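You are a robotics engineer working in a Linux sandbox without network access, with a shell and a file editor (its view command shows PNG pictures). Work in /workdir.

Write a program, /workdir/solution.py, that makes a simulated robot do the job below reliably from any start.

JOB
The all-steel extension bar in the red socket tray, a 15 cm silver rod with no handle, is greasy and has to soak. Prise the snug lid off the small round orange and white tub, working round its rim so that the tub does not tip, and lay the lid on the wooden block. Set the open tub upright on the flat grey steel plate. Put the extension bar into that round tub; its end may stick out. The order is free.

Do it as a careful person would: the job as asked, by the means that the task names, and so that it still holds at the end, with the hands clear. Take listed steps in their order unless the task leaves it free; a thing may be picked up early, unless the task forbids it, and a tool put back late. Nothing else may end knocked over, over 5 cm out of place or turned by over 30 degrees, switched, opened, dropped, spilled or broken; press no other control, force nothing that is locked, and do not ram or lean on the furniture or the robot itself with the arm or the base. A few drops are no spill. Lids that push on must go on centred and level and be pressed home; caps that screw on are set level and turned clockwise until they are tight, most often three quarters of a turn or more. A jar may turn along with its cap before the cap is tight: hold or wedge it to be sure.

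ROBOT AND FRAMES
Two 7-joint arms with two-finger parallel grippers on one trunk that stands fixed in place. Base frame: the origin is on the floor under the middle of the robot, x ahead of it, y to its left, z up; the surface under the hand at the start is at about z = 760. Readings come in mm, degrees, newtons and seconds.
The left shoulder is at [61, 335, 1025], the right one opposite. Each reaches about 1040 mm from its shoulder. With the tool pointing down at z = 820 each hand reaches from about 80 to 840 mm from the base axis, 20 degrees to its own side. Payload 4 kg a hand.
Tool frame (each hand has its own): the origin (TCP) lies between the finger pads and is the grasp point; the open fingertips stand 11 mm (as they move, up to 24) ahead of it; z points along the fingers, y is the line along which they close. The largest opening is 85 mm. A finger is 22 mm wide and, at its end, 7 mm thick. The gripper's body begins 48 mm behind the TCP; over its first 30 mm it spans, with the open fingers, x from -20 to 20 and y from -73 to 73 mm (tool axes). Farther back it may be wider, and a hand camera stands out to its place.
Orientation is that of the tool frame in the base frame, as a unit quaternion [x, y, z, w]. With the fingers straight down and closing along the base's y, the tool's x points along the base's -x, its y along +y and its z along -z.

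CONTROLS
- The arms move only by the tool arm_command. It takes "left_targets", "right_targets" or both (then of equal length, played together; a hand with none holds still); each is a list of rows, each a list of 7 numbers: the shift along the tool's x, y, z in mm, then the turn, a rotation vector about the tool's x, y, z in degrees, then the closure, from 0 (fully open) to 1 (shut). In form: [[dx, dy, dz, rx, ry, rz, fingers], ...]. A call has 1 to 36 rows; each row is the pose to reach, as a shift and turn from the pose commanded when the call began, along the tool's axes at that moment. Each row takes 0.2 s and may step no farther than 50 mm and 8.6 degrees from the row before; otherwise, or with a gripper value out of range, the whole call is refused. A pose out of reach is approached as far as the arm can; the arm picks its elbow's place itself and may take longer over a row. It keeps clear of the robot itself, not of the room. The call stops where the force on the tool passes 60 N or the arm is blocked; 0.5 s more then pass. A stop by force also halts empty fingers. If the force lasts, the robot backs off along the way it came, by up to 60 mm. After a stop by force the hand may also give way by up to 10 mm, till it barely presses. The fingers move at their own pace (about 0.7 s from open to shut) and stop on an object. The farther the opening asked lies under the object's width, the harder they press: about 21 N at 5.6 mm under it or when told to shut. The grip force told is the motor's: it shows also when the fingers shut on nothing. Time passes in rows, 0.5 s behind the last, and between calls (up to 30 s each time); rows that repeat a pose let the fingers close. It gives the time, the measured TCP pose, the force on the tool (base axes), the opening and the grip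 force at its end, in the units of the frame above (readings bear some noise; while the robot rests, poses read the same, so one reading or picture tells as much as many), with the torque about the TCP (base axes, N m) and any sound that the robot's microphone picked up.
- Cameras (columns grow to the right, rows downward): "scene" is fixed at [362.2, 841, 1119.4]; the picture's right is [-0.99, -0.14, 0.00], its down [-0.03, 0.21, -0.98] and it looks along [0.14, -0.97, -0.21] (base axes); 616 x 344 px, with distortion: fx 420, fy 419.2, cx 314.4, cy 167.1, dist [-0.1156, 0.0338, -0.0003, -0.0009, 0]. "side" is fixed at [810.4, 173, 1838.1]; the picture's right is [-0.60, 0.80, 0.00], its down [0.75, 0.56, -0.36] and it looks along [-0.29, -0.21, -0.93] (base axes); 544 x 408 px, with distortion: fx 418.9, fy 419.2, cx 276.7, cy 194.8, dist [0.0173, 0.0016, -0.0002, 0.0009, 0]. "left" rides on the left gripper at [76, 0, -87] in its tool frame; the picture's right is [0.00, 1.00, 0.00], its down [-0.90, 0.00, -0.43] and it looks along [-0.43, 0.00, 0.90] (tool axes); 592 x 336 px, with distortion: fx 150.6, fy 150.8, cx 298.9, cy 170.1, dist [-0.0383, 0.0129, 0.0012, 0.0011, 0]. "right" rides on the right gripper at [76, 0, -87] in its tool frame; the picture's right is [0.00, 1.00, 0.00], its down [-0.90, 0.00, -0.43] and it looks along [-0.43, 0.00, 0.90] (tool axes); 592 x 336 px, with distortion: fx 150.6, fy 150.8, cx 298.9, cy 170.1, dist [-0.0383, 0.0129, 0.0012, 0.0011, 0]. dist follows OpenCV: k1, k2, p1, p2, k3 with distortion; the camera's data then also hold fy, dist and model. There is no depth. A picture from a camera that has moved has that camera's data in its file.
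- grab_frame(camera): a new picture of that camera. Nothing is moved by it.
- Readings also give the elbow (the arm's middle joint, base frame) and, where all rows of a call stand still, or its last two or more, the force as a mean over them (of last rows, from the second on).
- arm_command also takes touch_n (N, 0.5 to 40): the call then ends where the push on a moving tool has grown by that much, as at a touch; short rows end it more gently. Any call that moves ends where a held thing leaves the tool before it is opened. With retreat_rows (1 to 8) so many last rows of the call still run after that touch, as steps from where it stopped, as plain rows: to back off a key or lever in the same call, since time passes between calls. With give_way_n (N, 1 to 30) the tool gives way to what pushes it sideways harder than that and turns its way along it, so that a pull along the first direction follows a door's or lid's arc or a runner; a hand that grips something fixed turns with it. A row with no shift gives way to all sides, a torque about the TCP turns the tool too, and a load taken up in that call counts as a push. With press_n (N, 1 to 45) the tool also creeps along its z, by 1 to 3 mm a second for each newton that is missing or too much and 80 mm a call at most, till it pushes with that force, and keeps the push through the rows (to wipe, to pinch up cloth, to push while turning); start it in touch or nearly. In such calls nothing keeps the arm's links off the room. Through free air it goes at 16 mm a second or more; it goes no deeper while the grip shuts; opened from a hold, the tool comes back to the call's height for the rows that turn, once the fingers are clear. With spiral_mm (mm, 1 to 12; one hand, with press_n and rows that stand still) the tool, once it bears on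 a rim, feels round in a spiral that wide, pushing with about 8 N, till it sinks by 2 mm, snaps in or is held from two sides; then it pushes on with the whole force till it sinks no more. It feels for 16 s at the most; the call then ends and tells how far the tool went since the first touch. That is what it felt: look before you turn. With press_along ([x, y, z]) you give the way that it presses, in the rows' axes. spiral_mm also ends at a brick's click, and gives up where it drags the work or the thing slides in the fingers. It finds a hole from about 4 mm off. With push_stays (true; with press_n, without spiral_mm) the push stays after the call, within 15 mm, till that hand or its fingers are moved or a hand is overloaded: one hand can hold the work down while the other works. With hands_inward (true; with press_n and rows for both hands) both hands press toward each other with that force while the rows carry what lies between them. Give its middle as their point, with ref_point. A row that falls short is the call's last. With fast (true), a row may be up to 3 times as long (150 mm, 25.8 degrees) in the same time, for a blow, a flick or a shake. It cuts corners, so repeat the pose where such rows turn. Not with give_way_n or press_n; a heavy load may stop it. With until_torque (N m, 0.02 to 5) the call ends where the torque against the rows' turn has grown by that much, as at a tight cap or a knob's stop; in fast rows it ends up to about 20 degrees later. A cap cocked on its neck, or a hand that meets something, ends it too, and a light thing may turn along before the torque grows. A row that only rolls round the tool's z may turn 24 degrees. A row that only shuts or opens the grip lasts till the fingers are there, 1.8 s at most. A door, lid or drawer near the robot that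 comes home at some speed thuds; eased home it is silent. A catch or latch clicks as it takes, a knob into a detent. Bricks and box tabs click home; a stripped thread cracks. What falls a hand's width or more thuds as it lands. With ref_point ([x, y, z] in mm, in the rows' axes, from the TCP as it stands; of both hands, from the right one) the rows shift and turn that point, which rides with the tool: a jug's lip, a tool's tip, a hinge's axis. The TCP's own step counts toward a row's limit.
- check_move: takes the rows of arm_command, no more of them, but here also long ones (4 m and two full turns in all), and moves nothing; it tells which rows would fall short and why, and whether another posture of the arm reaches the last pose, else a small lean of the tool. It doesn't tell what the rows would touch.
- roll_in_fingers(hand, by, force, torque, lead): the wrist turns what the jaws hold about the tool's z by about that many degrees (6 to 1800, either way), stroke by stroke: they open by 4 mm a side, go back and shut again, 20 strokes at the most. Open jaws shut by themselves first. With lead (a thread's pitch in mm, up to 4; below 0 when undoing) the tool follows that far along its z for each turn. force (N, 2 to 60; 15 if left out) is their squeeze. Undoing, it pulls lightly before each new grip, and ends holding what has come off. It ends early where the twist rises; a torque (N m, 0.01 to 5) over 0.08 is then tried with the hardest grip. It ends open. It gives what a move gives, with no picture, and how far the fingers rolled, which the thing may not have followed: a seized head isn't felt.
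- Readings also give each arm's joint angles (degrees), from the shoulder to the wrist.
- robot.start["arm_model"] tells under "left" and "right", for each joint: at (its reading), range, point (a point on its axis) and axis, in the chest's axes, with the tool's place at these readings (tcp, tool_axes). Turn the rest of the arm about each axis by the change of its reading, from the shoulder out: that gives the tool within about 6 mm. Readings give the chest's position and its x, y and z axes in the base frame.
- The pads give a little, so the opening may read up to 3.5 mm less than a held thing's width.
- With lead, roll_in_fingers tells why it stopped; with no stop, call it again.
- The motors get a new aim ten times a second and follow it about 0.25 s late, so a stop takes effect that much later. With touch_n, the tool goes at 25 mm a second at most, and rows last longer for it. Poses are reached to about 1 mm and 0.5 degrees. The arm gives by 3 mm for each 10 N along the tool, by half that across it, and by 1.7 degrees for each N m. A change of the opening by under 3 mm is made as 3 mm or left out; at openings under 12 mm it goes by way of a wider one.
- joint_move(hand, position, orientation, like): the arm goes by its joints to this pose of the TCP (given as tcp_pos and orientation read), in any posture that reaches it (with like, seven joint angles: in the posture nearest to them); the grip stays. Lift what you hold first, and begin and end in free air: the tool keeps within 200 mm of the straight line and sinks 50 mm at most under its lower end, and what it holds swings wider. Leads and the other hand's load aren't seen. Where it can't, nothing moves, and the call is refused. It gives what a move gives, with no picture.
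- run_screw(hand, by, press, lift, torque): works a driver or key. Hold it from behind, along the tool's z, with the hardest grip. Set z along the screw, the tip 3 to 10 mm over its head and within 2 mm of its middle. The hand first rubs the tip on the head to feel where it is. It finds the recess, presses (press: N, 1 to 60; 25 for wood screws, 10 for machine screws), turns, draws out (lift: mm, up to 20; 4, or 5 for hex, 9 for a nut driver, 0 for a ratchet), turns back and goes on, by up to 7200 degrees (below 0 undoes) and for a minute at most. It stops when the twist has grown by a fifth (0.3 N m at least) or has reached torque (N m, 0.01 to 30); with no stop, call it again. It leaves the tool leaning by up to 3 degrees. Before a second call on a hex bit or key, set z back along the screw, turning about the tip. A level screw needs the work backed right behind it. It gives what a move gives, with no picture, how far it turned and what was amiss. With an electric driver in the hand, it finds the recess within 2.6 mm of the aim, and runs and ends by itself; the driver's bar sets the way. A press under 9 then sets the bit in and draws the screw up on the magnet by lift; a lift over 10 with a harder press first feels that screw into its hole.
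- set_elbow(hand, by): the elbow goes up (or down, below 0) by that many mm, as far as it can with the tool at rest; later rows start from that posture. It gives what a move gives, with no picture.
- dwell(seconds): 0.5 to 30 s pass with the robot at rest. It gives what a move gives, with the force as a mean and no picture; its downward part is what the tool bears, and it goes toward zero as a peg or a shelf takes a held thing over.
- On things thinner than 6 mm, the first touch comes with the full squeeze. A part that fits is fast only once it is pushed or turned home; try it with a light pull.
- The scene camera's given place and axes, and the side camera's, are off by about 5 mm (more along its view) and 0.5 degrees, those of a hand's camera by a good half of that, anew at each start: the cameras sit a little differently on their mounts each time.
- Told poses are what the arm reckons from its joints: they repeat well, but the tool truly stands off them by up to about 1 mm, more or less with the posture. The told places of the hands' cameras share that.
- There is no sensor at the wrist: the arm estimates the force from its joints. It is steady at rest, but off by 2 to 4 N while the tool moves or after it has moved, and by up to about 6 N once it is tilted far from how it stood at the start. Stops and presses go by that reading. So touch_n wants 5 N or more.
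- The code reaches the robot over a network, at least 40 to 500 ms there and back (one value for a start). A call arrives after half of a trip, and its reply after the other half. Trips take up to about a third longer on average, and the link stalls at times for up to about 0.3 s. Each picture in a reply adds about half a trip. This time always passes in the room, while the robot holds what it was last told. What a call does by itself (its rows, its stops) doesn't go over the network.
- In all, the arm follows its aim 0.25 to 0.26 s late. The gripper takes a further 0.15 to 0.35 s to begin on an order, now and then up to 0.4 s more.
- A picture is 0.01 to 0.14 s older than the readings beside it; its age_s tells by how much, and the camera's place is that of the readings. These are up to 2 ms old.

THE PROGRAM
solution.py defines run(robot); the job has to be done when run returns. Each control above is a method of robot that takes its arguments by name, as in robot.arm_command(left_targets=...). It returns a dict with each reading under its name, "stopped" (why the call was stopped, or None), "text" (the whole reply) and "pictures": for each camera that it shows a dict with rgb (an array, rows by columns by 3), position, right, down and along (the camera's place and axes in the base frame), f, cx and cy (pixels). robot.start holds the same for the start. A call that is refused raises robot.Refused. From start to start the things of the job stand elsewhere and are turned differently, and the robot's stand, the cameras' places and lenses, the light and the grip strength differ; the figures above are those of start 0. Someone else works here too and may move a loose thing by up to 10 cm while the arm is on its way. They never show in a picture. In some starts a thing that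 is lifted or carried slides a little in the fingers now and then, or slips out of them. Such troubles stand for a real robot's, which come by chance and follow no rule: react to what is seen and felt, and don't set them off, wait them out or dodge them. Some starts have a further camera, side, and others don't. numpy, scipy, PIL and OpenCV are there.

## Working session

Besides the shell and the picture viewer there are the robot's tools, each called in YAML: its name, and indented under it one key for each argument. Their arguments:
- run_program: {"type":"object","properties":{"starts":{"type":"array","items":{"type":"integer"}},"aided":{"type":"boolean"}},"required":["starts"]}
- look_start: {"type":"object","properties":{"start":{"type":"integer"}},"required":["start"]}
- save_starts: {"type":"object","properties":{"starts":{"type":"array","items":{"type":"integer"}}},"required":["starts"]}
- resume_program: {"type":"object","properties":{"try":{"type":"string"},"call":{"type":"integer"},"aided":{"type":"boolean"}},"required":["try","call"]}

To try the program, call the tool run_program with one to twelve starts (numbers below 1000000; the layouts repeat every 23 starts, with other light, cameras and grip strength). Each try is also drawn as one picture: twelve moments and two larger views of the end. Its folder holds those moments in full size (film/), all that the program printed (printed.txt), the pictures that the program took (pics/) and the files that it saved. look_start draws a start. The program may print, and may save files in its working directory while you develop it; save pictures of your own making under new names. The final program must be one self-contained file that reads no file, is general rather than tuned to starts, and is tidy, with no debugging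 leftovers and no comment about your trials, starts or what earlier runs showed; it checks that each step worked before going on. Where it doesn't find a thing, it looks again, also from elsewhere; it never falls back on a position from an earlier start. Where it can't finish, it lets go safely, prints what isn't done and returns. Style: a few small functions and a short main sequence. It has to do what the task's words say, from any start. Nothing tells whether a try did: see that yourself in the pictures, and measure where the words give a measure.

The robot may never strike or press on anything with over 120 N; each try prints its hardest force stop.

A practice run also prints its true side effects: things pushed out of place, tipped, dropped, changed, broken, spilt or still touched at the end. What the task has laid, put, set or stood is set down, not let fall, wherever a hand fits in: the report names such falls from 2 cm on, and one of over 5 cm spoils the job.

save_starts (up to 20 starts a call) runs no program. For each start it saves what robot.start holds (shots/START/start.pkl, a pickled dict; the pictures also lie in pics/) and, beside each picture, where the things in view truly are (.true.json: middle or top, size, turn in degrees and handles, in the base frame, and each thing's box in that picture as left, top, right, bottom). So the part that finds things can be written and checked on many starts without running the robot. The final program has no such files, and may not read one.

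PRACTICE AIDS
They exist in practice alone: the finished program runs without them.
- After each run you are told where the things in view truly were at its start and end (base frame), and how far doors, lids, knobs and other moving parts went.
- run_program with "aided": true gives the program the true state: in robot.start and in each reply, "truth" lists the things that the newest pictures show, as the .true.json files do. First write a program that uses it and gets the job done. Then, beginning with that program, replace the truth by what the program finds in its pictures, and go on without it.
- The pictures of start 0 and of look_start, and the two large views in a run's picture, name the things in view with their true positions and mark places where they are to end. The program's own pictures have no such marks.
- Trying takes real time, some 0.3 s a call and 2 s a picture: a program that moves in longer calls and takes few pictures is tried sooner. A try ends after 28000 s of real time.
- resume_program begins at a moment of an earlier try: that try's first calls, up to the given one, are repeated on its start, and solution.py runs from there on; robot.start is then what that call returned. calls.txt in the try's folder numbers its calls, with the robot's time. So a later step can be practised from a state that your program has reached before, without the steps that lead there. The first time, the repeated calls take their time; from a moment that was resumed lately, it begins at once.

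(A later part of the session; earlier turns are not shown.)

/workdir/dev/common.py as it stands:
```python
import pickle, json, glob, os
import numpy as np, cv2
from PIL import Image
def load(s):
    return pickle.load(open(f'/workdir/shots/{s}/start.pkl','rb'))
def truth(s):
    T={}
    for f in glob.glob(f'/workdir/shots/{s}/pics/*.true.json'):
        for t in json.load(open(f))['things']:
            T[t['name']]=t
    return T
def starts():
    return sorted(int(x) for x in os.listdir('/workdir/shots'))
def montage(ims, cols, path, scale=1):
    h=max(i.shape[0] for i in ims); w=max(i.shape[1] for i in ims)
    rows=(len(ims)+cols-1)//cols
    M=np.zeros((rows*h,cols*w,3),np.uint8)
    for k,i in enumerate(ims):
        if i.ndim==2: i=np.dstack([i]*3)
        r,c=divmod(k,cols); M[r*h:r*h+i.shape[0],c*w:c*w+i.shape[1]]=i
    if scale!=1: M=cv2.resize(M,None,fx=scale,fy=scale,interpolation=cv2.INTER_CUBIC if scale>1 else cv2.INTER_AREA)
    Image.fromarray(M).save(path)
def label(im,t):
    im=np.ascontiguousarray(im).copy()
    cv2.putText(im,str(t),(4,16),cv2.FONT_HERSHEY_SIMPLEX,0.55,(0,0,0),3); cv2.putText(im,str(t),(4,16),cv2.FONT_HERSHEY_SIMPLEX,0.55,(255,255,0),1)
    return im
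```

View /workdir/v/m_scene.png

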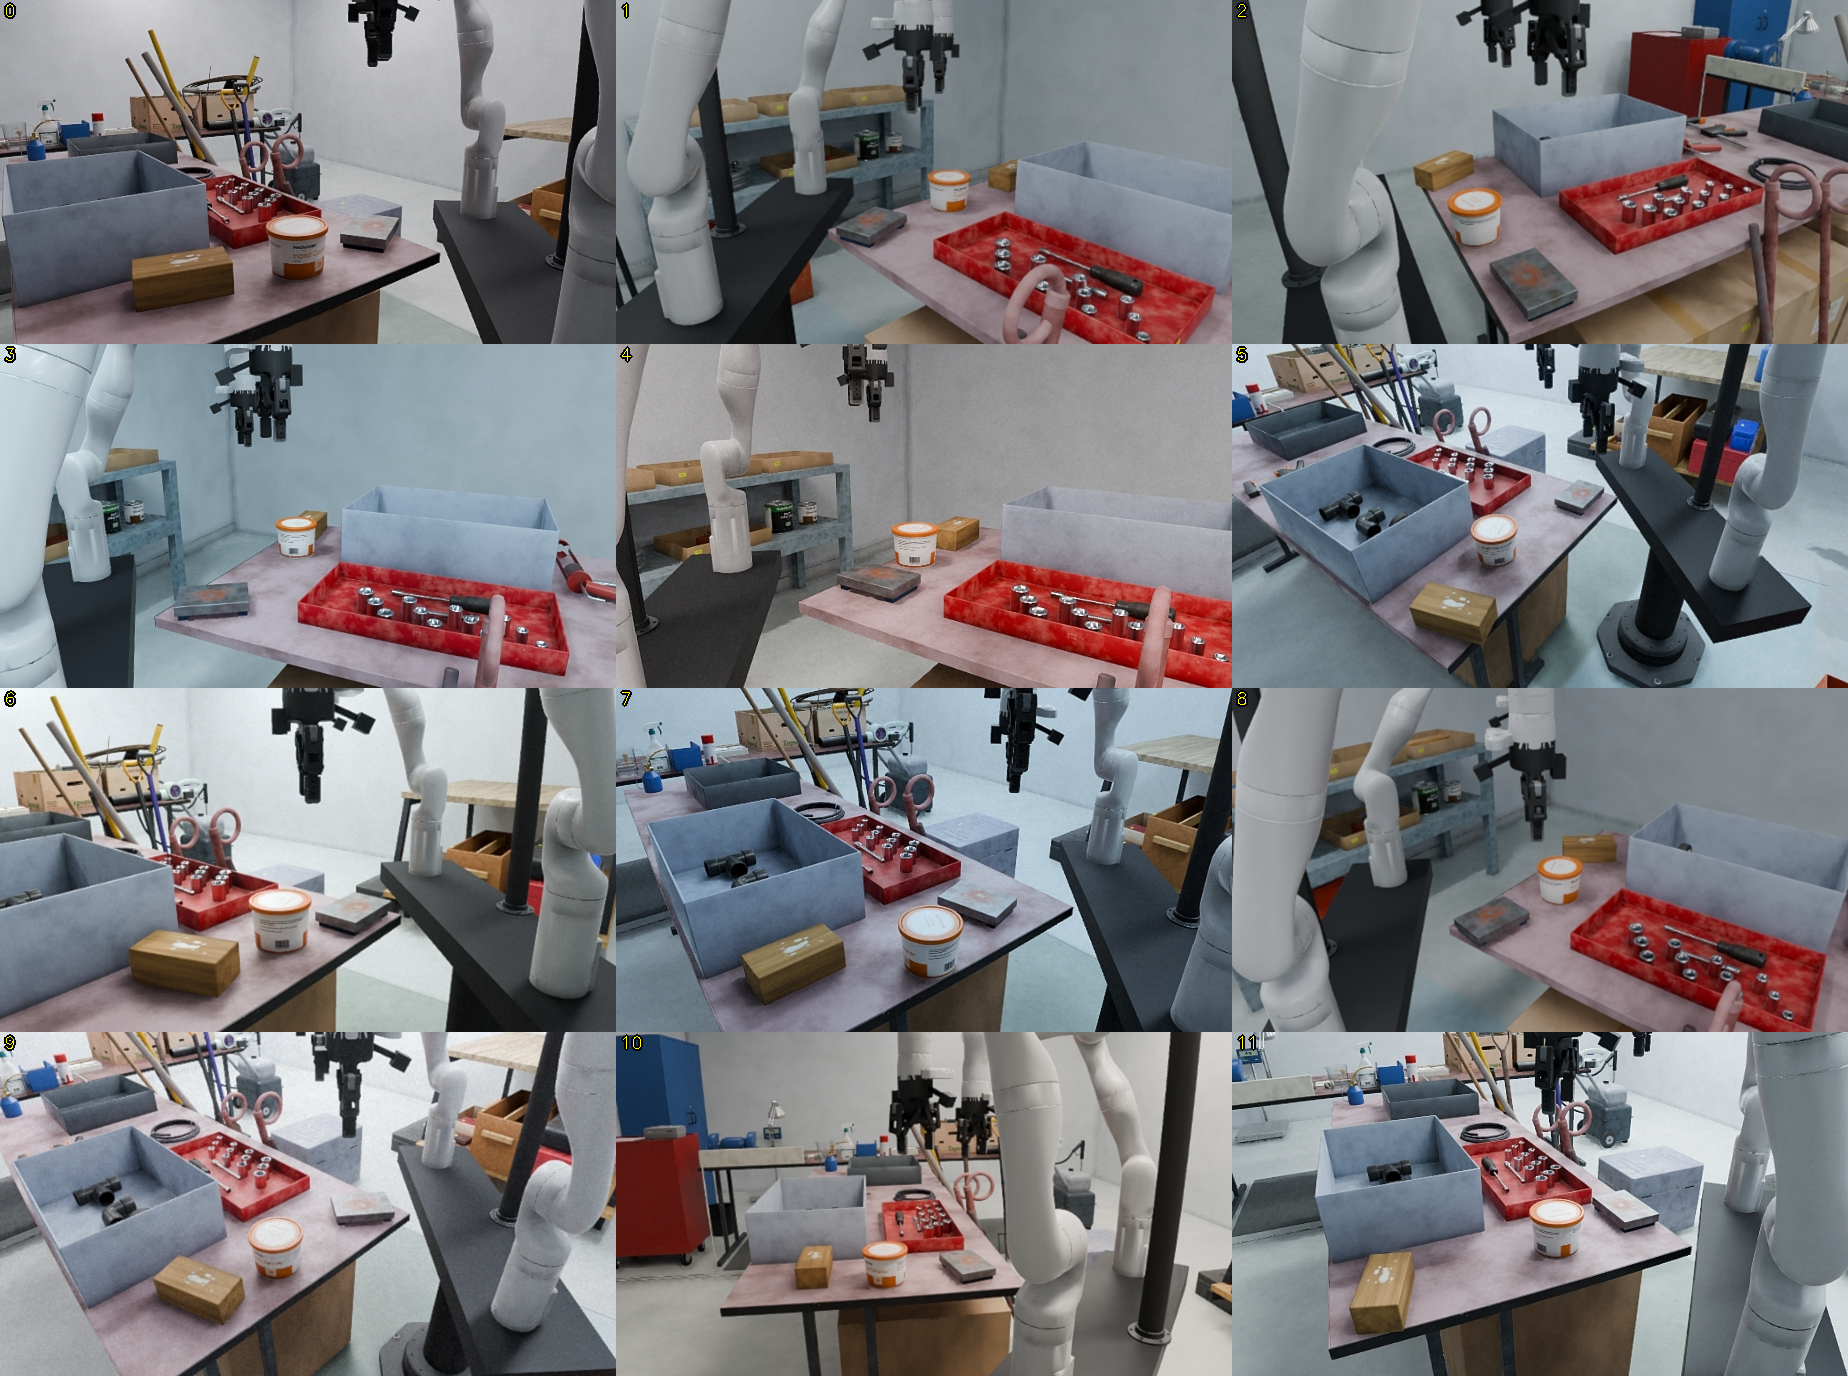

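View /workdir/v/m_side.png

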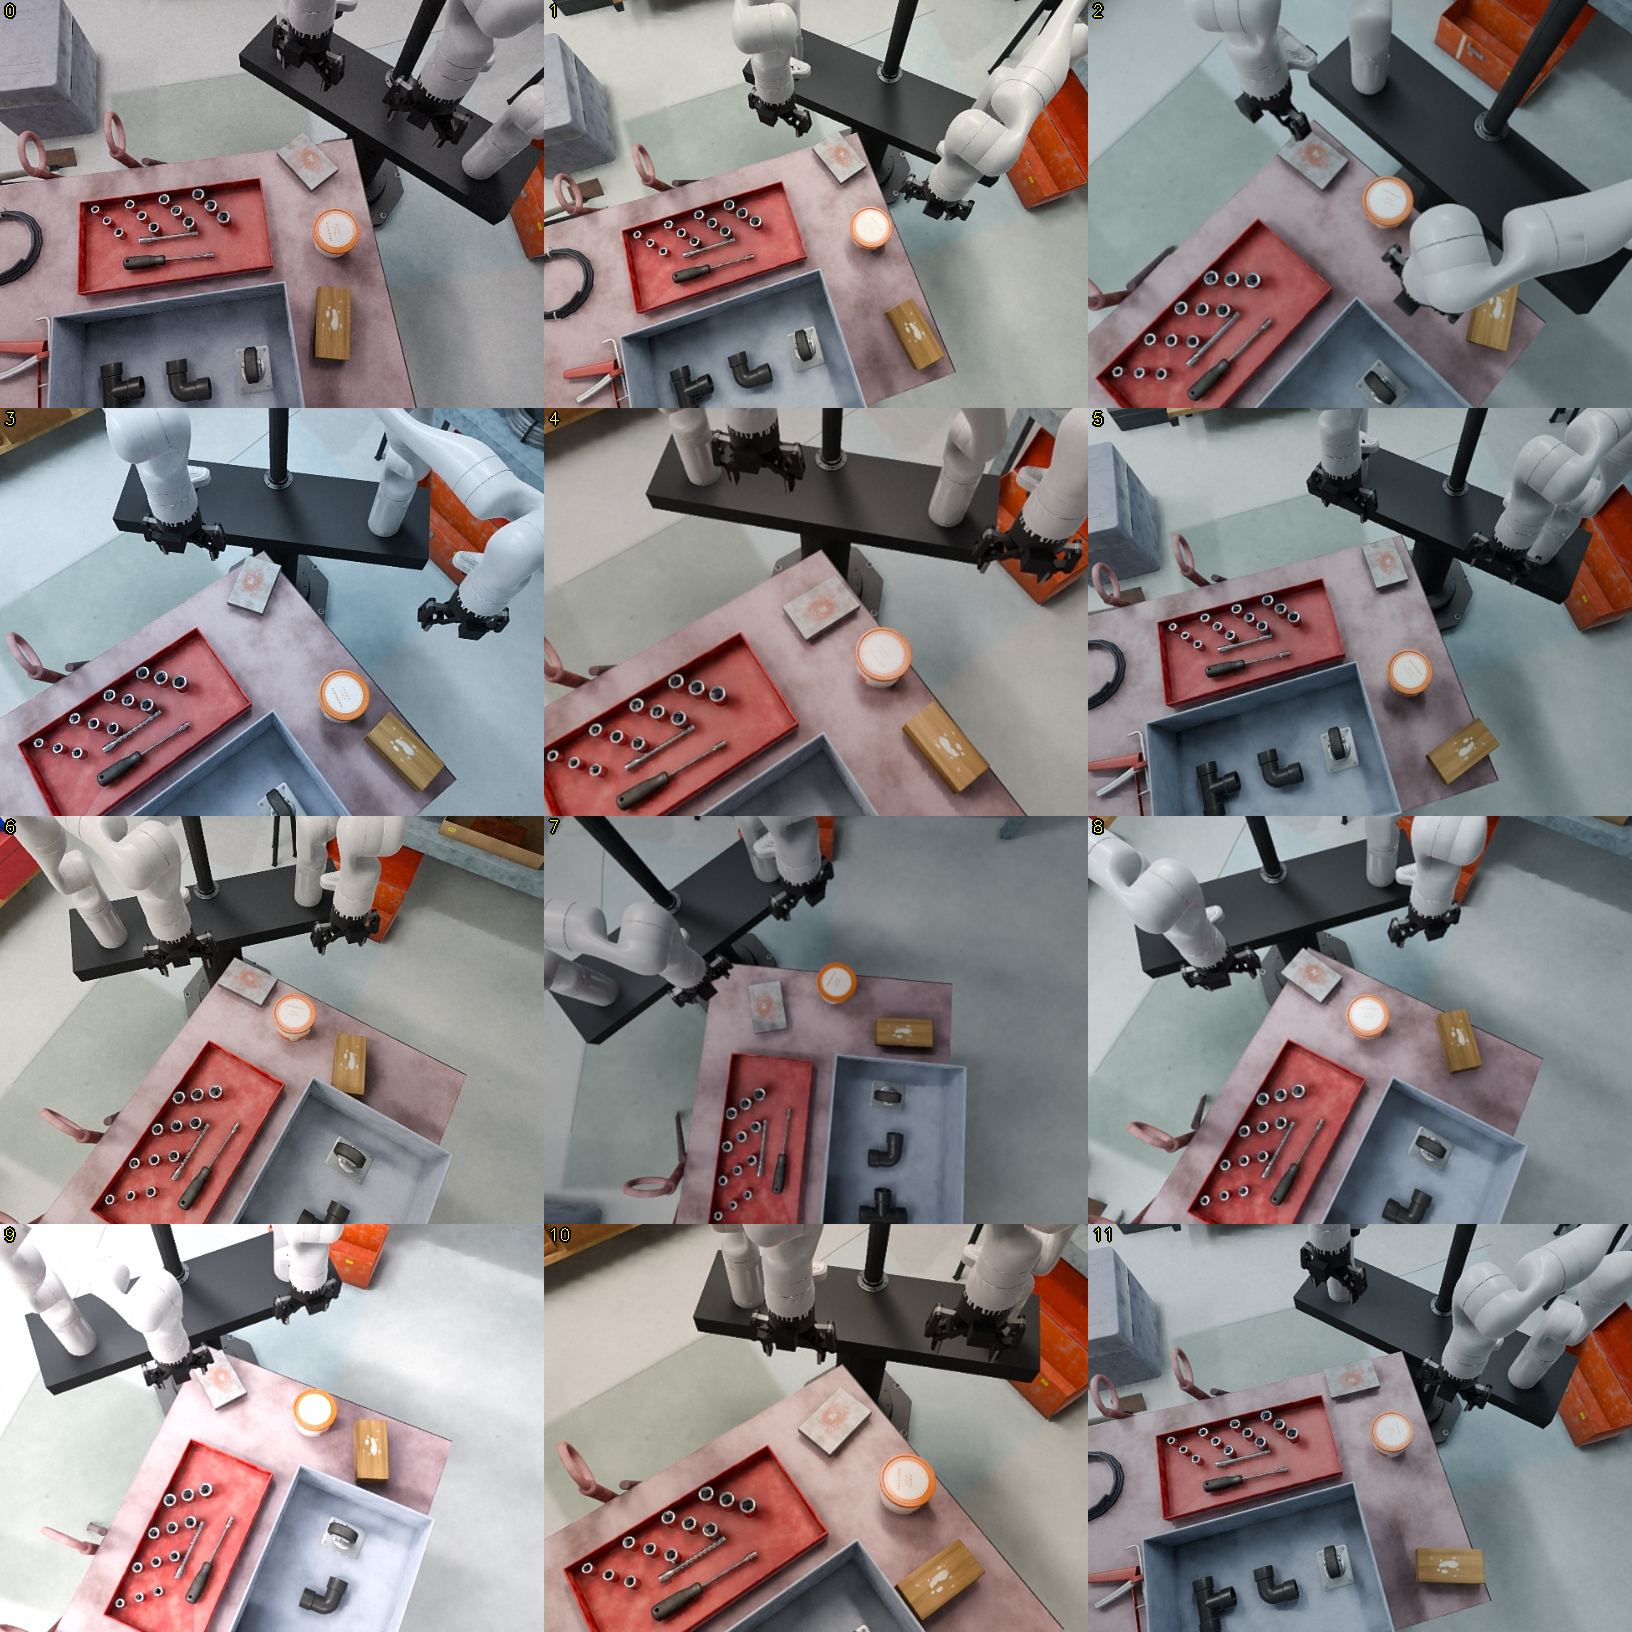

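View /workdir/v/m_right.png

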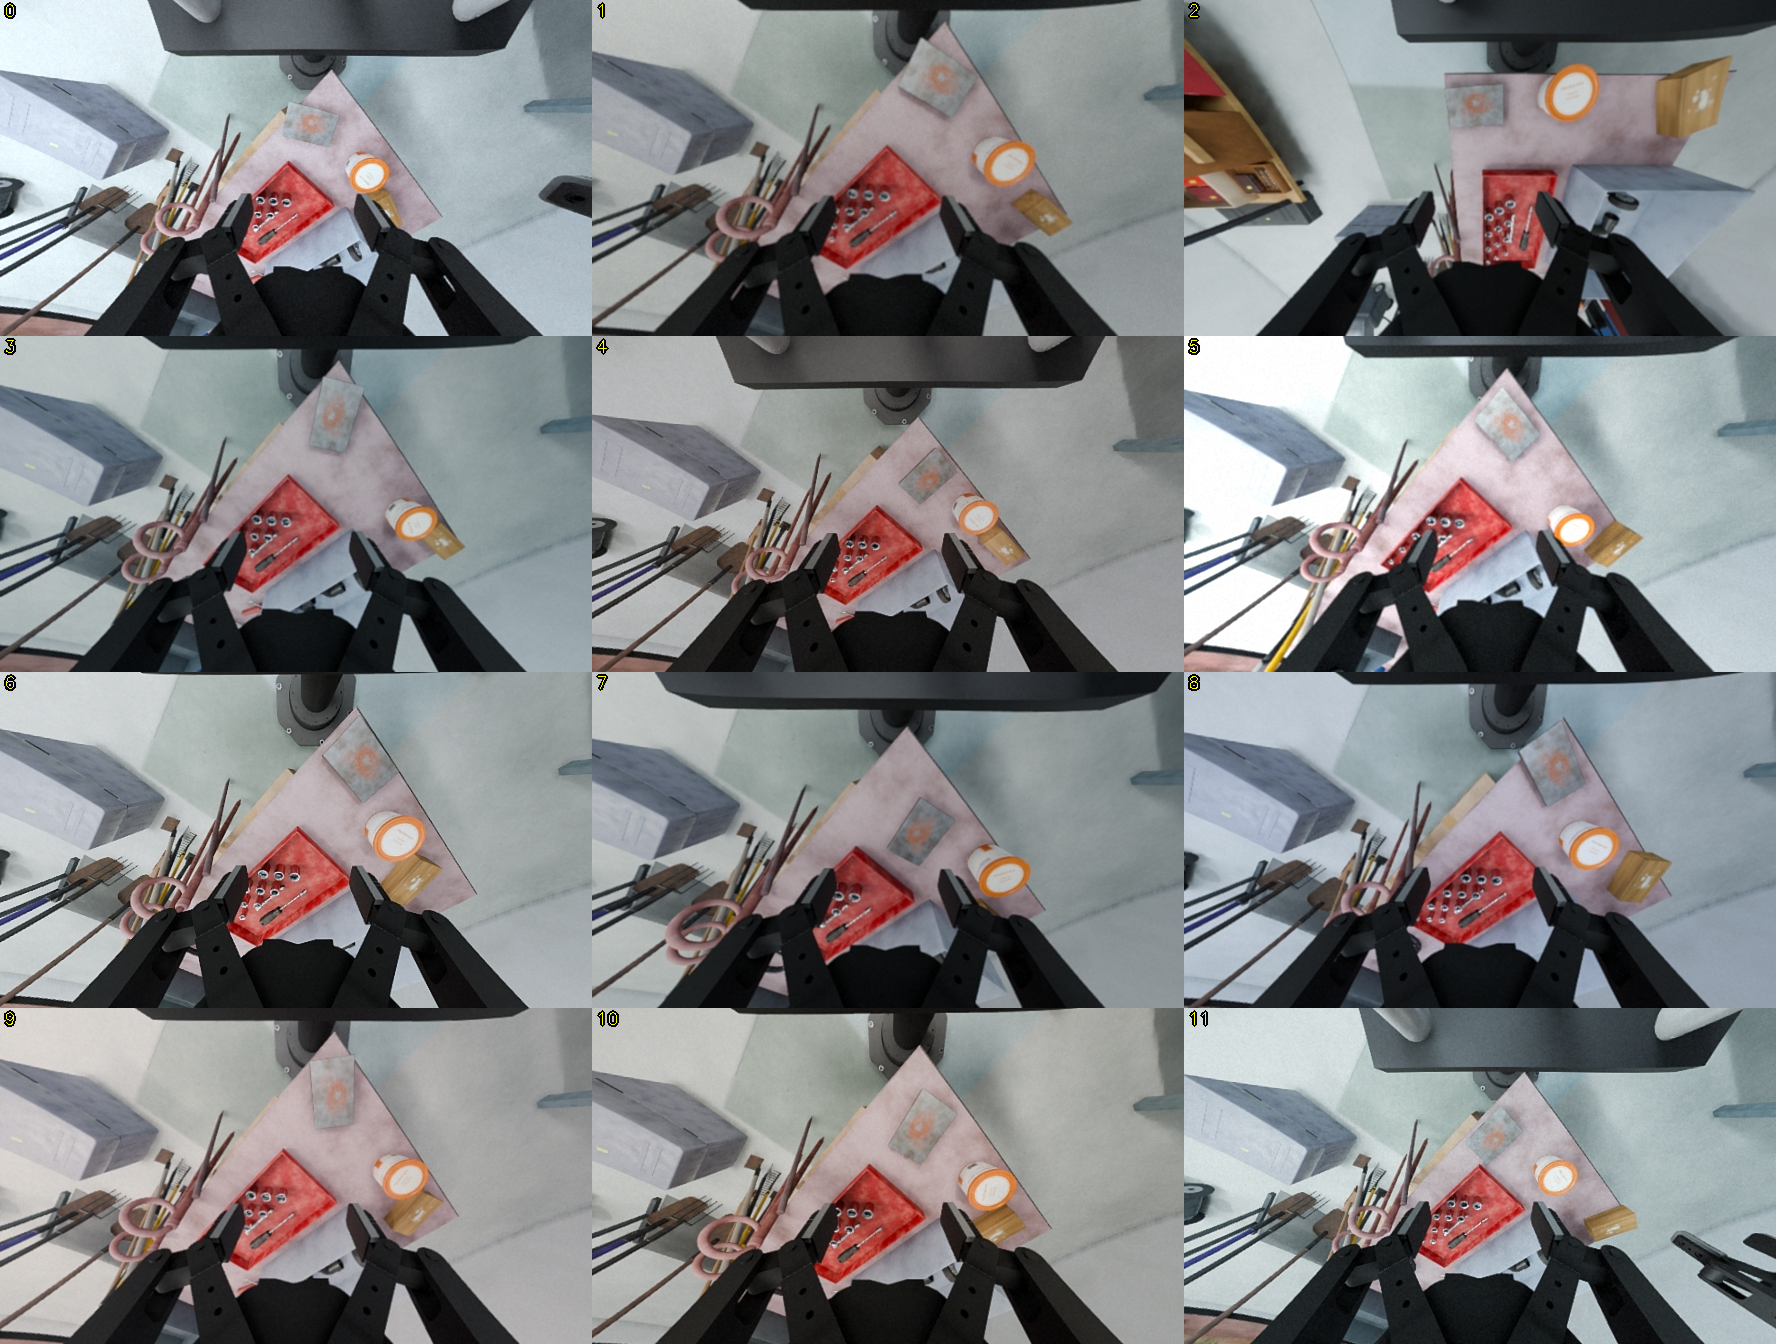

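```bash
cd /workdir; cat > dev/base.py <<'EOF'
import numpy as np, cv2, pickle
from scipy.spatial.transform import Rotation as Rot
from PIL import Image
UP=np.array([0,0,1.])
def unit(v):
    v=np.asarray(v,float); return v/np.linalg.norm(v)
def hd(deg): return np.array([np.cos(np.radians(deg)),np.sin(np.radians(deg)),0.])
def frame(z,y):
    z=unit(z); y=unit(np.asarray(y,float)-np.dot(y,z)*z); return np.column_stack([np.cross(y,z),y,z])
def frame_zx(z,x):
    z=unit(z); x=unit(np.asarray(x,float)-np.dot(x,z)*z); return np.column_stack([x,np.cross(z,x),z])
def rot(axis,deg): return Rot.from_rotvec(unit(axis)*np.radians(deg)).as_matrix()
class Bot:
    def __init__(s,robot):
        s.r=robot; s.last=robot.start; s.truth={}; s.note(robot.start)
        s.grip={h:float(np.clip(1-robot.start[h+'_opening']/85.3,0,1)) for h in('left','right')}
        s.n=0
    def note(s,rep):
        if 'left_tcp_pos' in rep: s.last=rep
        for t in rep.get('truth',[]) or []: s.truth[t['name']]=t
        return rep
    def pose(s,h): return np.array(s.last[h+'_tcp_pos'],float),Rot.from_quat(s.last[h+'_orientation']).as_matrix()
    def rows(s,h,ways,grip,step,turn):
        p0,R0=s.pose(h); p,R=p0,R0; out=[]
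        for q,Q in ways:
            rv=Rot.from_matrix(R.T@Q).as_rotvec()
            n=max(1,int(np.ceil(max(np.linalg.norm(q-p)/step,np.degrees(np.linalg.norm(rv))/turn))))
            for k in range(1,n+1):
                pk=p+(q-p)*k/n; Rk=R@Rot.from_rotvec(rv*k/n).as_matrix()
                out.append([*map(float,R0.T@(pk-p0)),*map(float,Rot.from_matrix(R0.T@Rk).as_rotvec(degrees=True)),grip])
            p,R=q,Q
        return out
    def move(s,h,p,R=None,grip=None,step=40,turn=8,**kw):
        if R is None: R=s.pose(h)[1]
        if grip is not None: s.grip[h]=float(grip)
        while True:
            rows=s.rows(h,[(np.asarray(p,float),R)],s.grip[h],step,turn)
            rep=s.note(s.r.arm_command(**{h+'_targets':rows[:36]},**kw))
            if len(rows)<=36 or rep['stopped']: return rep
    def shift(s,h,d,**kw):
        kw.setdefault('step',40)
        R=s.pose(h)[1]; d=R.T@np.asarray(d,float); st=kw.pop('step'); n=max(1,int(np.ceil(np.linalg.norm(d)/st)))
        return s.note(s.r.arm_command(**{h+'_targets':[[*map(float,d*k/n),0,0,0,s.grip[h]] for k in range(1,n+1)]},**kw))
    def fingers(s,h,mm):
        s.grip[h]=float(np.clip(1-mm/85.3,0,1))
        return s.note(s.r.arm_command(**{h+'_targets':[[0,0,0,0,0,0,s.grip[h]]]}))
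    def jm(s,h,p,R,like=None):
        kw={} if like is None else {'like':like}
        return s.note(s.r.joint_move(hand=h,position=list(map(float,p)),orientation=list(map(float,Rot.from_matrix(R).as_quat())),**kw))
    def look(s,c,name=None):
        rep=s.note(s.r.grab_frame(camera=c)); pic=rep['pictures'][c]
        if name:
            Image.fromarray(pic['rgb']).save(name+'.png'); pickle.dump((pic,s.truth),open(name+'.pkl','wb'))
        return pic
    def say(s,h,tag=''):
        L=s.last
        print(tag,h,'t',L['time_s'],'p',L[h+'_tcp_pos'],'F',L[h+'_contact_force'],'T',L[h+'_ft_torque'],'open',L[h+'_opening'],L[h+'_grip_force'],'stop',L['stopped'],L.get('sound',''))
    def tt(s,*names):
        for n in names:
            t=s.truth.get(n)
            if t: print('    ',n,t['centre'],'yaw',t['yaw'],'tilt',t['tilt'],t['foot_top_z'])
EOF
cat > dev/e1.py <<'EOF'
def run(robot):
    b=Bot(robot)
    print(robot.start.get('truth'))
    c=np.array(b.truth['lid']['centre'])
    R0=frame([0,0,-1],[0,1,0])
    r=b.move('left',c+[30,0,70],R0); print(r['text'], list(r), list(r['pictures']))
    b.look('left','top')
    print(b.last['text'])
    # from the side
    u=hd(135)
    R=frame_zx(-u*np.cos(np.radians(10))-UP*np.sin(np.radians(10)),UP)
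    for RR in (R,frame_zx(-u,-UP)):
        rows=b.rows('left',[(c+u*120+[0,0,10],RR)],0,500,60)
        print(robot.check_move(left_targets=rows)['text'])
    b.move('left',c+u*200+[0,0,150],R0)
    R=frame_zx(-u,-UP)
    r=b.jm('left',c+u*200+[0,0,150],R); print(r['text'])
    b.move('left',c+u*110+[0,0,70],R); b.say('left')
    b.look('left','side1')
    b.move('left',c+u*90+[0,0,55],R); b.say('left')
    b.look('left','side2')
    b.look('scene','scene1')
    bar=np.array(b.truth['extension bar']['centre'])
    b.move('right',bar+[0,0,200],frame([0,0,-1],hd(45))); b.say('right')
    b.look('right','bar1')
    b.move('right',bar+[0,0,70],frame([0,0,-1],hd(45))); b.say('right')
    b.look('right','bar2')
EOF
cat dev/base.py dev/e1.py > solution.py
```

```text
(no output)
```

run_program:
  starts: [0]
  aided: true

```text
start 0: the program crashed; ended at 5 s after 6 calls; force stops 0; side effects: none; picture: runs/002_start0/film.png
truly, at the start (base frame, mm): lid middle [497.0, 119.0, 848.0], turned -132.0 degrees; oak bench block middle [675.0, 235.0, 790.0], turned 32.0 degrees; hand cleaner tub middle [497.0, 119.0, 805.0], turned -132.0 degrees; surface plate middle [360.0, -59.0, 777.0], turned -104.0 degrees; extension bar middle [749.0, -226.0, 773.0], turned 135.0 degrees
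truly, at the end (base frame, mm): lid middle [497.0, 119.0, 848.0], turned -132.0 degrees; oak bench block middle [675.0, 235.0, 790.0], turned 32.0 degrees; hand cleaner tub middle [497.0, 119.0, 805.0], turned -132.0 degrees; surface plate middle [360.0, -59.0, 777.0], turned -104.0 degrees; extension bar middle [749.0, -226.0, 773.0], turned 135.0 degrees
ime_s', 'left_tcp_pos', 'left_orientation', 'left_contact_force', 'left_ft_torque', 'left_opening', 'left_grip_force', 'left_joint angles', 'left_elbow', 'right_tcp_pos', 'right_orientation', 'right_contact_force', 'right_ft_torque', 'right_opening', 'right_grip_force', 'right_joint angles', 'right_elbow', "left joints allow a turn about the tool's z of", 'chest position', 'chest axes', 'truth', 'pictures'] []
time_s: 2.2
left_tcp_pos: [527.3, 119.1, 918.1]
left_orientation: [0.0, 1.0, 0.001, -0.001]
left_contact_force: [-0.9, -0.6, 1.3]
left_ft_torque: [0.02, -0.07, 0.02]
left_opening: 85.3
left_grip_force: 0.0
left_joint angles: [13.0, 35.6, -18.7, 83.2, 12.0, 63.3, 146.2]
left_elbow: [298.1, 280.9, 1367.9]
right_tcp_pos: [365.9, -88.0, 1155.6]
right_orientation: [0.001, 1.0, -0.001, -0.001]
right_contact_force: [0.2, 0.2, -0.5]
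right_ft_torque: [-0.02, -0.06, -0.03]
right_opening: 85.3
right_grip_force: 0.1
right_joint angles: [33.4, 10.8, -6.1, 74.4, 1.1, 95.0, 140.6]
right_elbow: [128.1, -291.0, 1437.9]
left joints allow a turn about the tool's z of: [60.0, -360.0]
chest position: [-0.1, -0.0, 1024.9]
chest axes: [[1.0, 0.0, 0.0], [0.0, 1.0, 0.0], [0.0, 0.0, 1.0]]
left hand would fall short: row 3 (row 3: joint 4 at its end (1 is at the shoulder); short by 16.0 mm and 15.0 degrees; no clear posture reaches the last pose from here; it does with the tool turned by [-11.0, -11.0, 0.0] degrees about the base axes)
left hand would fall short: row 2 (row 2: joint 4, 7 at its end (1 is at the shoulder); short by 78.0 mm and 49.0 degrees; another posture of the arm reaches the last pose)
Traceback (most recent call last):
  File "solution.py", line 78, in run
    r=b.jm('left',c+u*200+[0,0,150],R); print(r['text'])
  File "solution.py", line 49, in jm
    return s.note(s.r.joint_move(hand=h,position=list(map(float,p)),orientation=list(map(float,Rot.from_matrix(R).as_quat())),**kw))
                  ~~~~~~~~~~~~~~^^^^^^^^^^^^^^^^^^^^^^^^^^^^^^^^^^^^^^^^^^^^^^^^^^^^^^^^^^^^^^^^^^^^^^^^^^^^^^^^^^^^^^^^^^^^^^^^^^^
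Refused: it found no way there; nothing moved
```

```bash
cd /workdir; ls runs/002_start0 runs/002_start0/*; cat runs/002_start0/calls.txt | cut -c1-300; head -c 2500 runs/002_start0/printed.txt
```

```text
runs/002_start0/calls.txt
runs/002_start0/film.png
runs/002_start0/printed.txt
runs/002_start0/solution.py
runs/002_start0/top.pkl
runs/002_start0/top.png

runs/002_start0:
calls.txt
film
film.png
pics
printed.txt
solution.py
top.pkl
top.png

runs/002_start0/film:
00_0s.png
01_0s.png
02_0s.png
03_5s.png
04_5s.png
05_5s.png
06_5s.png
07_5s.png
08_5s.png
09_5s.png
10_5s.png
11_5s.png

runs/002_start0/pics:
000_left.json
000_left.png
000_right.json
000_right.png
000_scene.json
000_scene.png
000_side.json
000_side.png
002_left.json
002_left.png
1 2.2 s arm_command
2 2.4 s grab_frame
3 2.9 s check_move
4 3.1 s check_move
5 5.0 s arm_command
[{'name': 'lid', 'centre': [497.0, 119.0, 848.0], 'size': [118.0, 118.0, 10.0], 'yaw': -132.0, 'tilt': 0, 'foot_top_z': [843.0, 853.0]}, {'name': 'oak bench block', 'centre': [675.0, 235.0, 790.0], 'size': [160.0, 80.0, 60.0], 'yaw': 32.0, 'tilt': 0, 'foot_top_z': [760.0, 820.0]}, {'name': 'hand cleaner tub', 'centre': [497.0, 119.0, 805.0], 'size': [110.0, 110.0, 89.0], 'yaw': -132.0, 'tilt': 0, 'foot_top_z': [760.0, 849.0]}, {'name': 'surface plate', 'centre': [360.0, -59.0, 777.0], 'size': [150.0, 100.0, 34.0], 'yaw': -104.0, 'tilt': 0, 'foot_top_z': [760.0, 794.0]}, {'name': 'extension bar', 'centre': [749.0, -226.0, 773.0], 'size': [150.0, 18.0, 19.0], 'yaw': 135.0, 'tilt': 0, 'foot_top_z': [764.0, 783.0]}]
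time_s: 2.2
left_tcp_pos: [527.3, 119.1, 918.1]
left_orientation: [0.0, 1.0, 0.001, -0.001]
left_contact_force: [-0.9, -0.6, 1.3]
left_ft_torque: [0.02, -0.07, 0.02]
left_opening: 85.3
left_grip_force: 0.0
left_joint angles: [13.0, 35.6, -18.7, 83.2, 12.0, 63.3, 146.2]
left_elbow: [298.1, 280.9, 1367.9]
right_tcp_pos: [365.9, -88.0, 1155.6]
right_orientation: [0.001, 1.0, -0.001, -0.001]
right_contact_force: [0.2, 0.2, -0.5]
right_ft_torque: [-0.02, -0.06, -0.03]
right_opening: 85.3
right_grip_force: 0.1
right_joint angles: [33.4, 10.8, -6.1, 74.4, 1.1, 95.0, 140.6]
right_elbow: [128.1, -291.0, 1437.9]
left joints allow a turn about the tool's z of: [60.0, -360.0]
chest position: [-0.1, -0.0, 1024.9]
chest axes: [[1.0, 0.0, 0.0], [0.0, 1.0, 0.0], [0.0, 0.0, 1.0]] ['stopped', 'text', 'time_s', 'left_tcp_pos', 'left_orientation', 'left_contact_force', 'left_ft_torque', 'left_opening', 'left_grip_force', 'left_joint angles', 'left_elbow', 'right_tcp_pos', 'right_orientation', 'right_contact_force', 'right_ft_torque', 'right_opening', 'right_grip_force', 'right_joint angles', 'right_elbow', "left joints allow a turn about the tool's z of", 'chest position', 'chest axes', 'truth', 'pictures'] []
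time_s: 2.2
left_tcp_pos: [527.3, 119.1, 918.1]
left_orientation: [0.0, 1.0, 0.001, -0.001]
left_contact_force: [-0.9, -0.6, 1.3]
left_ft_torque: [0.02, -0.07, 0.02]
left_opening: 85.3
left_grip_force: 0.0
left_joint angles: [13.0, 35.6, -18.7, 83.2, 12.0, 63.3, 146.2]
left_elbow: [298.1, 280.9, 1367.9]
right_tcp_pos: [365.9, -88.0, 1155.6]
right_orientation: [0.001, 1.0, -0.001, -0.001]
right_contact_force: [0.2, 0.2, -0.5]
right_ft_torque: [-0.02, -0.06, -0.03]
right_opening: 85.3
right_grip_force: 0.1
right_joint angles: [33.4, 10.8, -6.1, 74.4, 1.1, 95.0, 14
```

```bash
cd /workdir; cat > dev/e1.py <<'EOF'
def run(robot):
    b=Bot(robot)
    c=np.array(b.truth['lid']['centre'])
    R0=frame([0,0,-1],[0,1,0])
    bar=np.array(b.truth['extension bar']['centre'])
    b.move('right',bar+[0,0,200],frame([0,0,-1],hd(45))); b.say('right')
    b.look('right','bar1')
    b.move('right',bar+[0,0,70],frame([0,0,-1],hd(45))); b.say('right')
    b.look('right','bar2')
    b.move('right',bar+[0,0,300],frame([0,0,-1],hd(45))); b.say('right')
    u=hd(160)
    for el in (45,30):
        z=-u*np.cos(np.radians(el))-UP*np.sin(np.radians(el))
        R=frame_zx(z,-UP)
        b.move('left',c+u*40+[0,0,100],R); b.say('left')
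        b.move('left',c+u*25+[0,0,45],R); b.say('left')
        b.look('left','side%d'%el)
    b.look('scene','scene1')
EOF
cat dev/base.py dev/e1.py > solution.py
```

```text
(no output)
```

run_program:
  starts: [0]
  aided: true

```text
start 0: the program ran to its end; ended at 18 s after 12 calls; force stops 0; side effects: none; picture: runs/003_start0/film.png
truly, at the start (base frame, mm): lid middle [497.0, 119.0, 848.0], turned -132.0 degrees; oak bench block middle [675.0, 235.0, 790.0], turned 32.0 degrees; hand cleaner tub middle [497.0, 119.0, 805.0], turned -132.0 degrees; surface plate middle [360.0, -59.0, 777.0], turned -104.0 degrees; extension bar middle [749.0, -226.0, 773.0], turned 135.0 degrees
truly, at the end (base frame, mm): lid middle [497.0, 119.0, 848.0], turned -132.0 degrees; oak bench block middle [675.0, 235.0, 790.0], turned 32.0 degrees; hand cleaner tub middle [497.0, 119.0, 805.0], turned -132.0 degrees; surface plate middle [360.0, -59.0, 777.0], turned -104.0 degrees; extension bar middle [749.0, -226.0, 773.0], turned 135.0 degrees; drive socket middle [754.0, -264.0, 784.0], turned 45.0 degrees; drive socket middle [691.0, -200.0, 785.0], turned 45.0 degrees; socket tray middle [735.0, -212.0, 782.0], turned 45.0 degrees; drive socket middle [687.0, -247.0, 785.0], turned 45.0 degrees; nut driver middle [792.0, -184.0, 779.0], turned 133.0 degrees; drive socket middle [750.0, -311.0, 784.0], turned 45.0 degrees; drive socket middle [682.0, -294.0, 784.0], turned 45.0 degrees; drive socket middle [818.0, -328.0, 783.0], turned 45.0 degrees; drive socket middle [619.0, -230.0, 786.0], turned 45.0 degrees; drive socket middle [623.0, -183.0, 786.0], turned 45.0 degrees; drive socket middle [746.0, -357.0, 783.0],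 turned 45.0 degrees
 right t 3.5 p [739.9, -223.0, 975.5] F [-0.5, -1.6, 0.4] T [0.04, 0.09, 0.05] open 85.3 0.1 stop None 
 right t 5.8 p [749.1, -226.3, 843.3] F [1.0, 0.6, -0.5] T [-0.23, 0.15, -0.06] open 85.3 0.2 stop None 
 right t 8.2 p [748.0, -226.5, 954.6] F [0.8, 1.0, -1.2] T [-0.13, 0.18, 0.04] open 85.3 0.0 stop None 
 left t 13.0 p [459.5, 133.3, 947.7] F [-1.4, -1.6, 2.3] T [0.08, 0.19, 0.22] open 85.3 0.1 stop None 
 left t 14.1 p [473.8, 126.9, 893.2] F [-0.1, -0.5, 2.1] T [0.03, 0.2, -0.01] open 85.3 0.0 stop None 
 left t 16.1 p [469.3, 128.9, 913.2] F [-1.5, -1.3, -0.1] T [-0.04, -0.14, -0.04] open 85.3 0.0 stop None 
 left t 17.1 p [468.7, 129.0, 912.2] F [-0.3, -1.3, 0.3] T [-0.16, 0.14, 0.05] open 85.3 0.0 stop None
```

```bash
cd /workdir; cat > dev/mv.py <<'EOF'
import sys; sys.path.insert(0,'/workdir/dev')
from common import *
# usage: mv.py out cols scale [crop=x0,y0,x1,y1] files...
out,cols,scale=sys.argv[1],int(sys.argv[2]),float(sys.argv[3]); fs=sys.argv[4:]; crop=None
if fs[0].startswith('crop='): crop=list(map(int,fs[0][5:].split(','))); fs=fs[1:]
ims=[]
for f in fs:
    im=np.array(Image.open(f).convert('RGB'))
    if crop: im=im[crop[1]:crop[3],crop[0]:crop[2]]
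    im=cv2.resize(im,None,fx=scale,fy=scale,interpolation=cv2.INTER_CUBIC if scale>1 else cv2.INTER_AREA)
    ims.append(label(im,os.path.basename(f)[:-4]))
montage(ims,cols,'/workdir/v/'+out+'.png')
EOF
R=runs/003_start0; python3 dev/mv.py a 2 1.5 $R/side45.png $R/side30.png $R/bar1.png $R/bar2.png $R/scene1.png runs/002_start0/top.png
```

```text
(no output)
```

View /workdir/v/a.png

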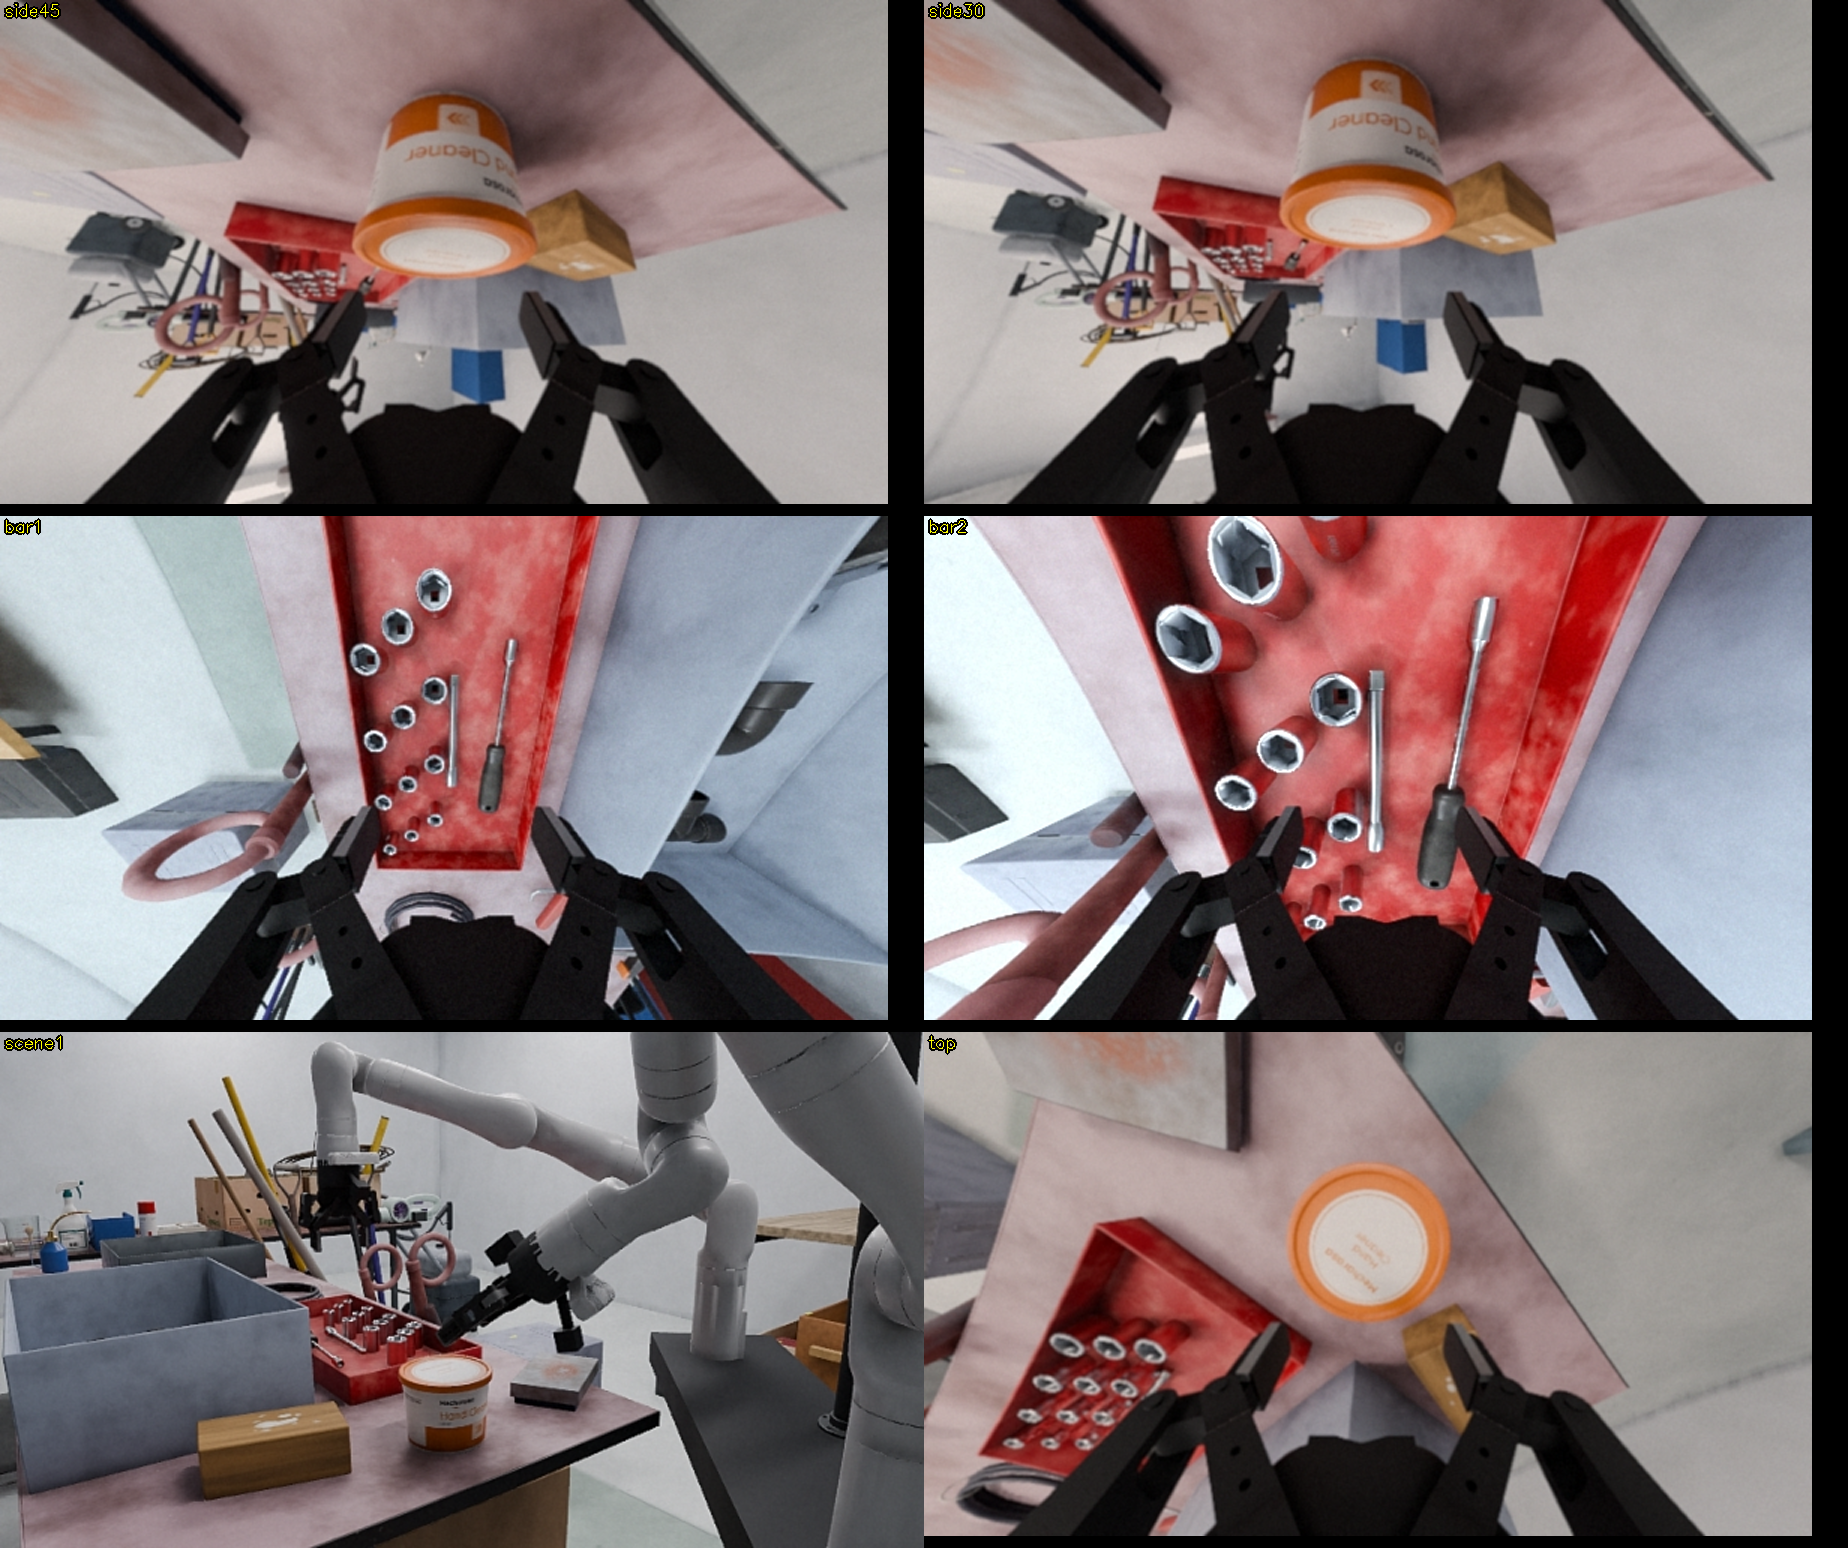

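```bash
cd /workdir; R=runs/003_start0; python3 dev/mv.py a 2 4.5 crop=215,35,385,215 $R/side45.png $R/side30.png  runs/002_start0/top.png; python3 dev/mv.py b 1 7 crop=245,200,350,290 $R/scene1.png
```

```text
(no output)
```

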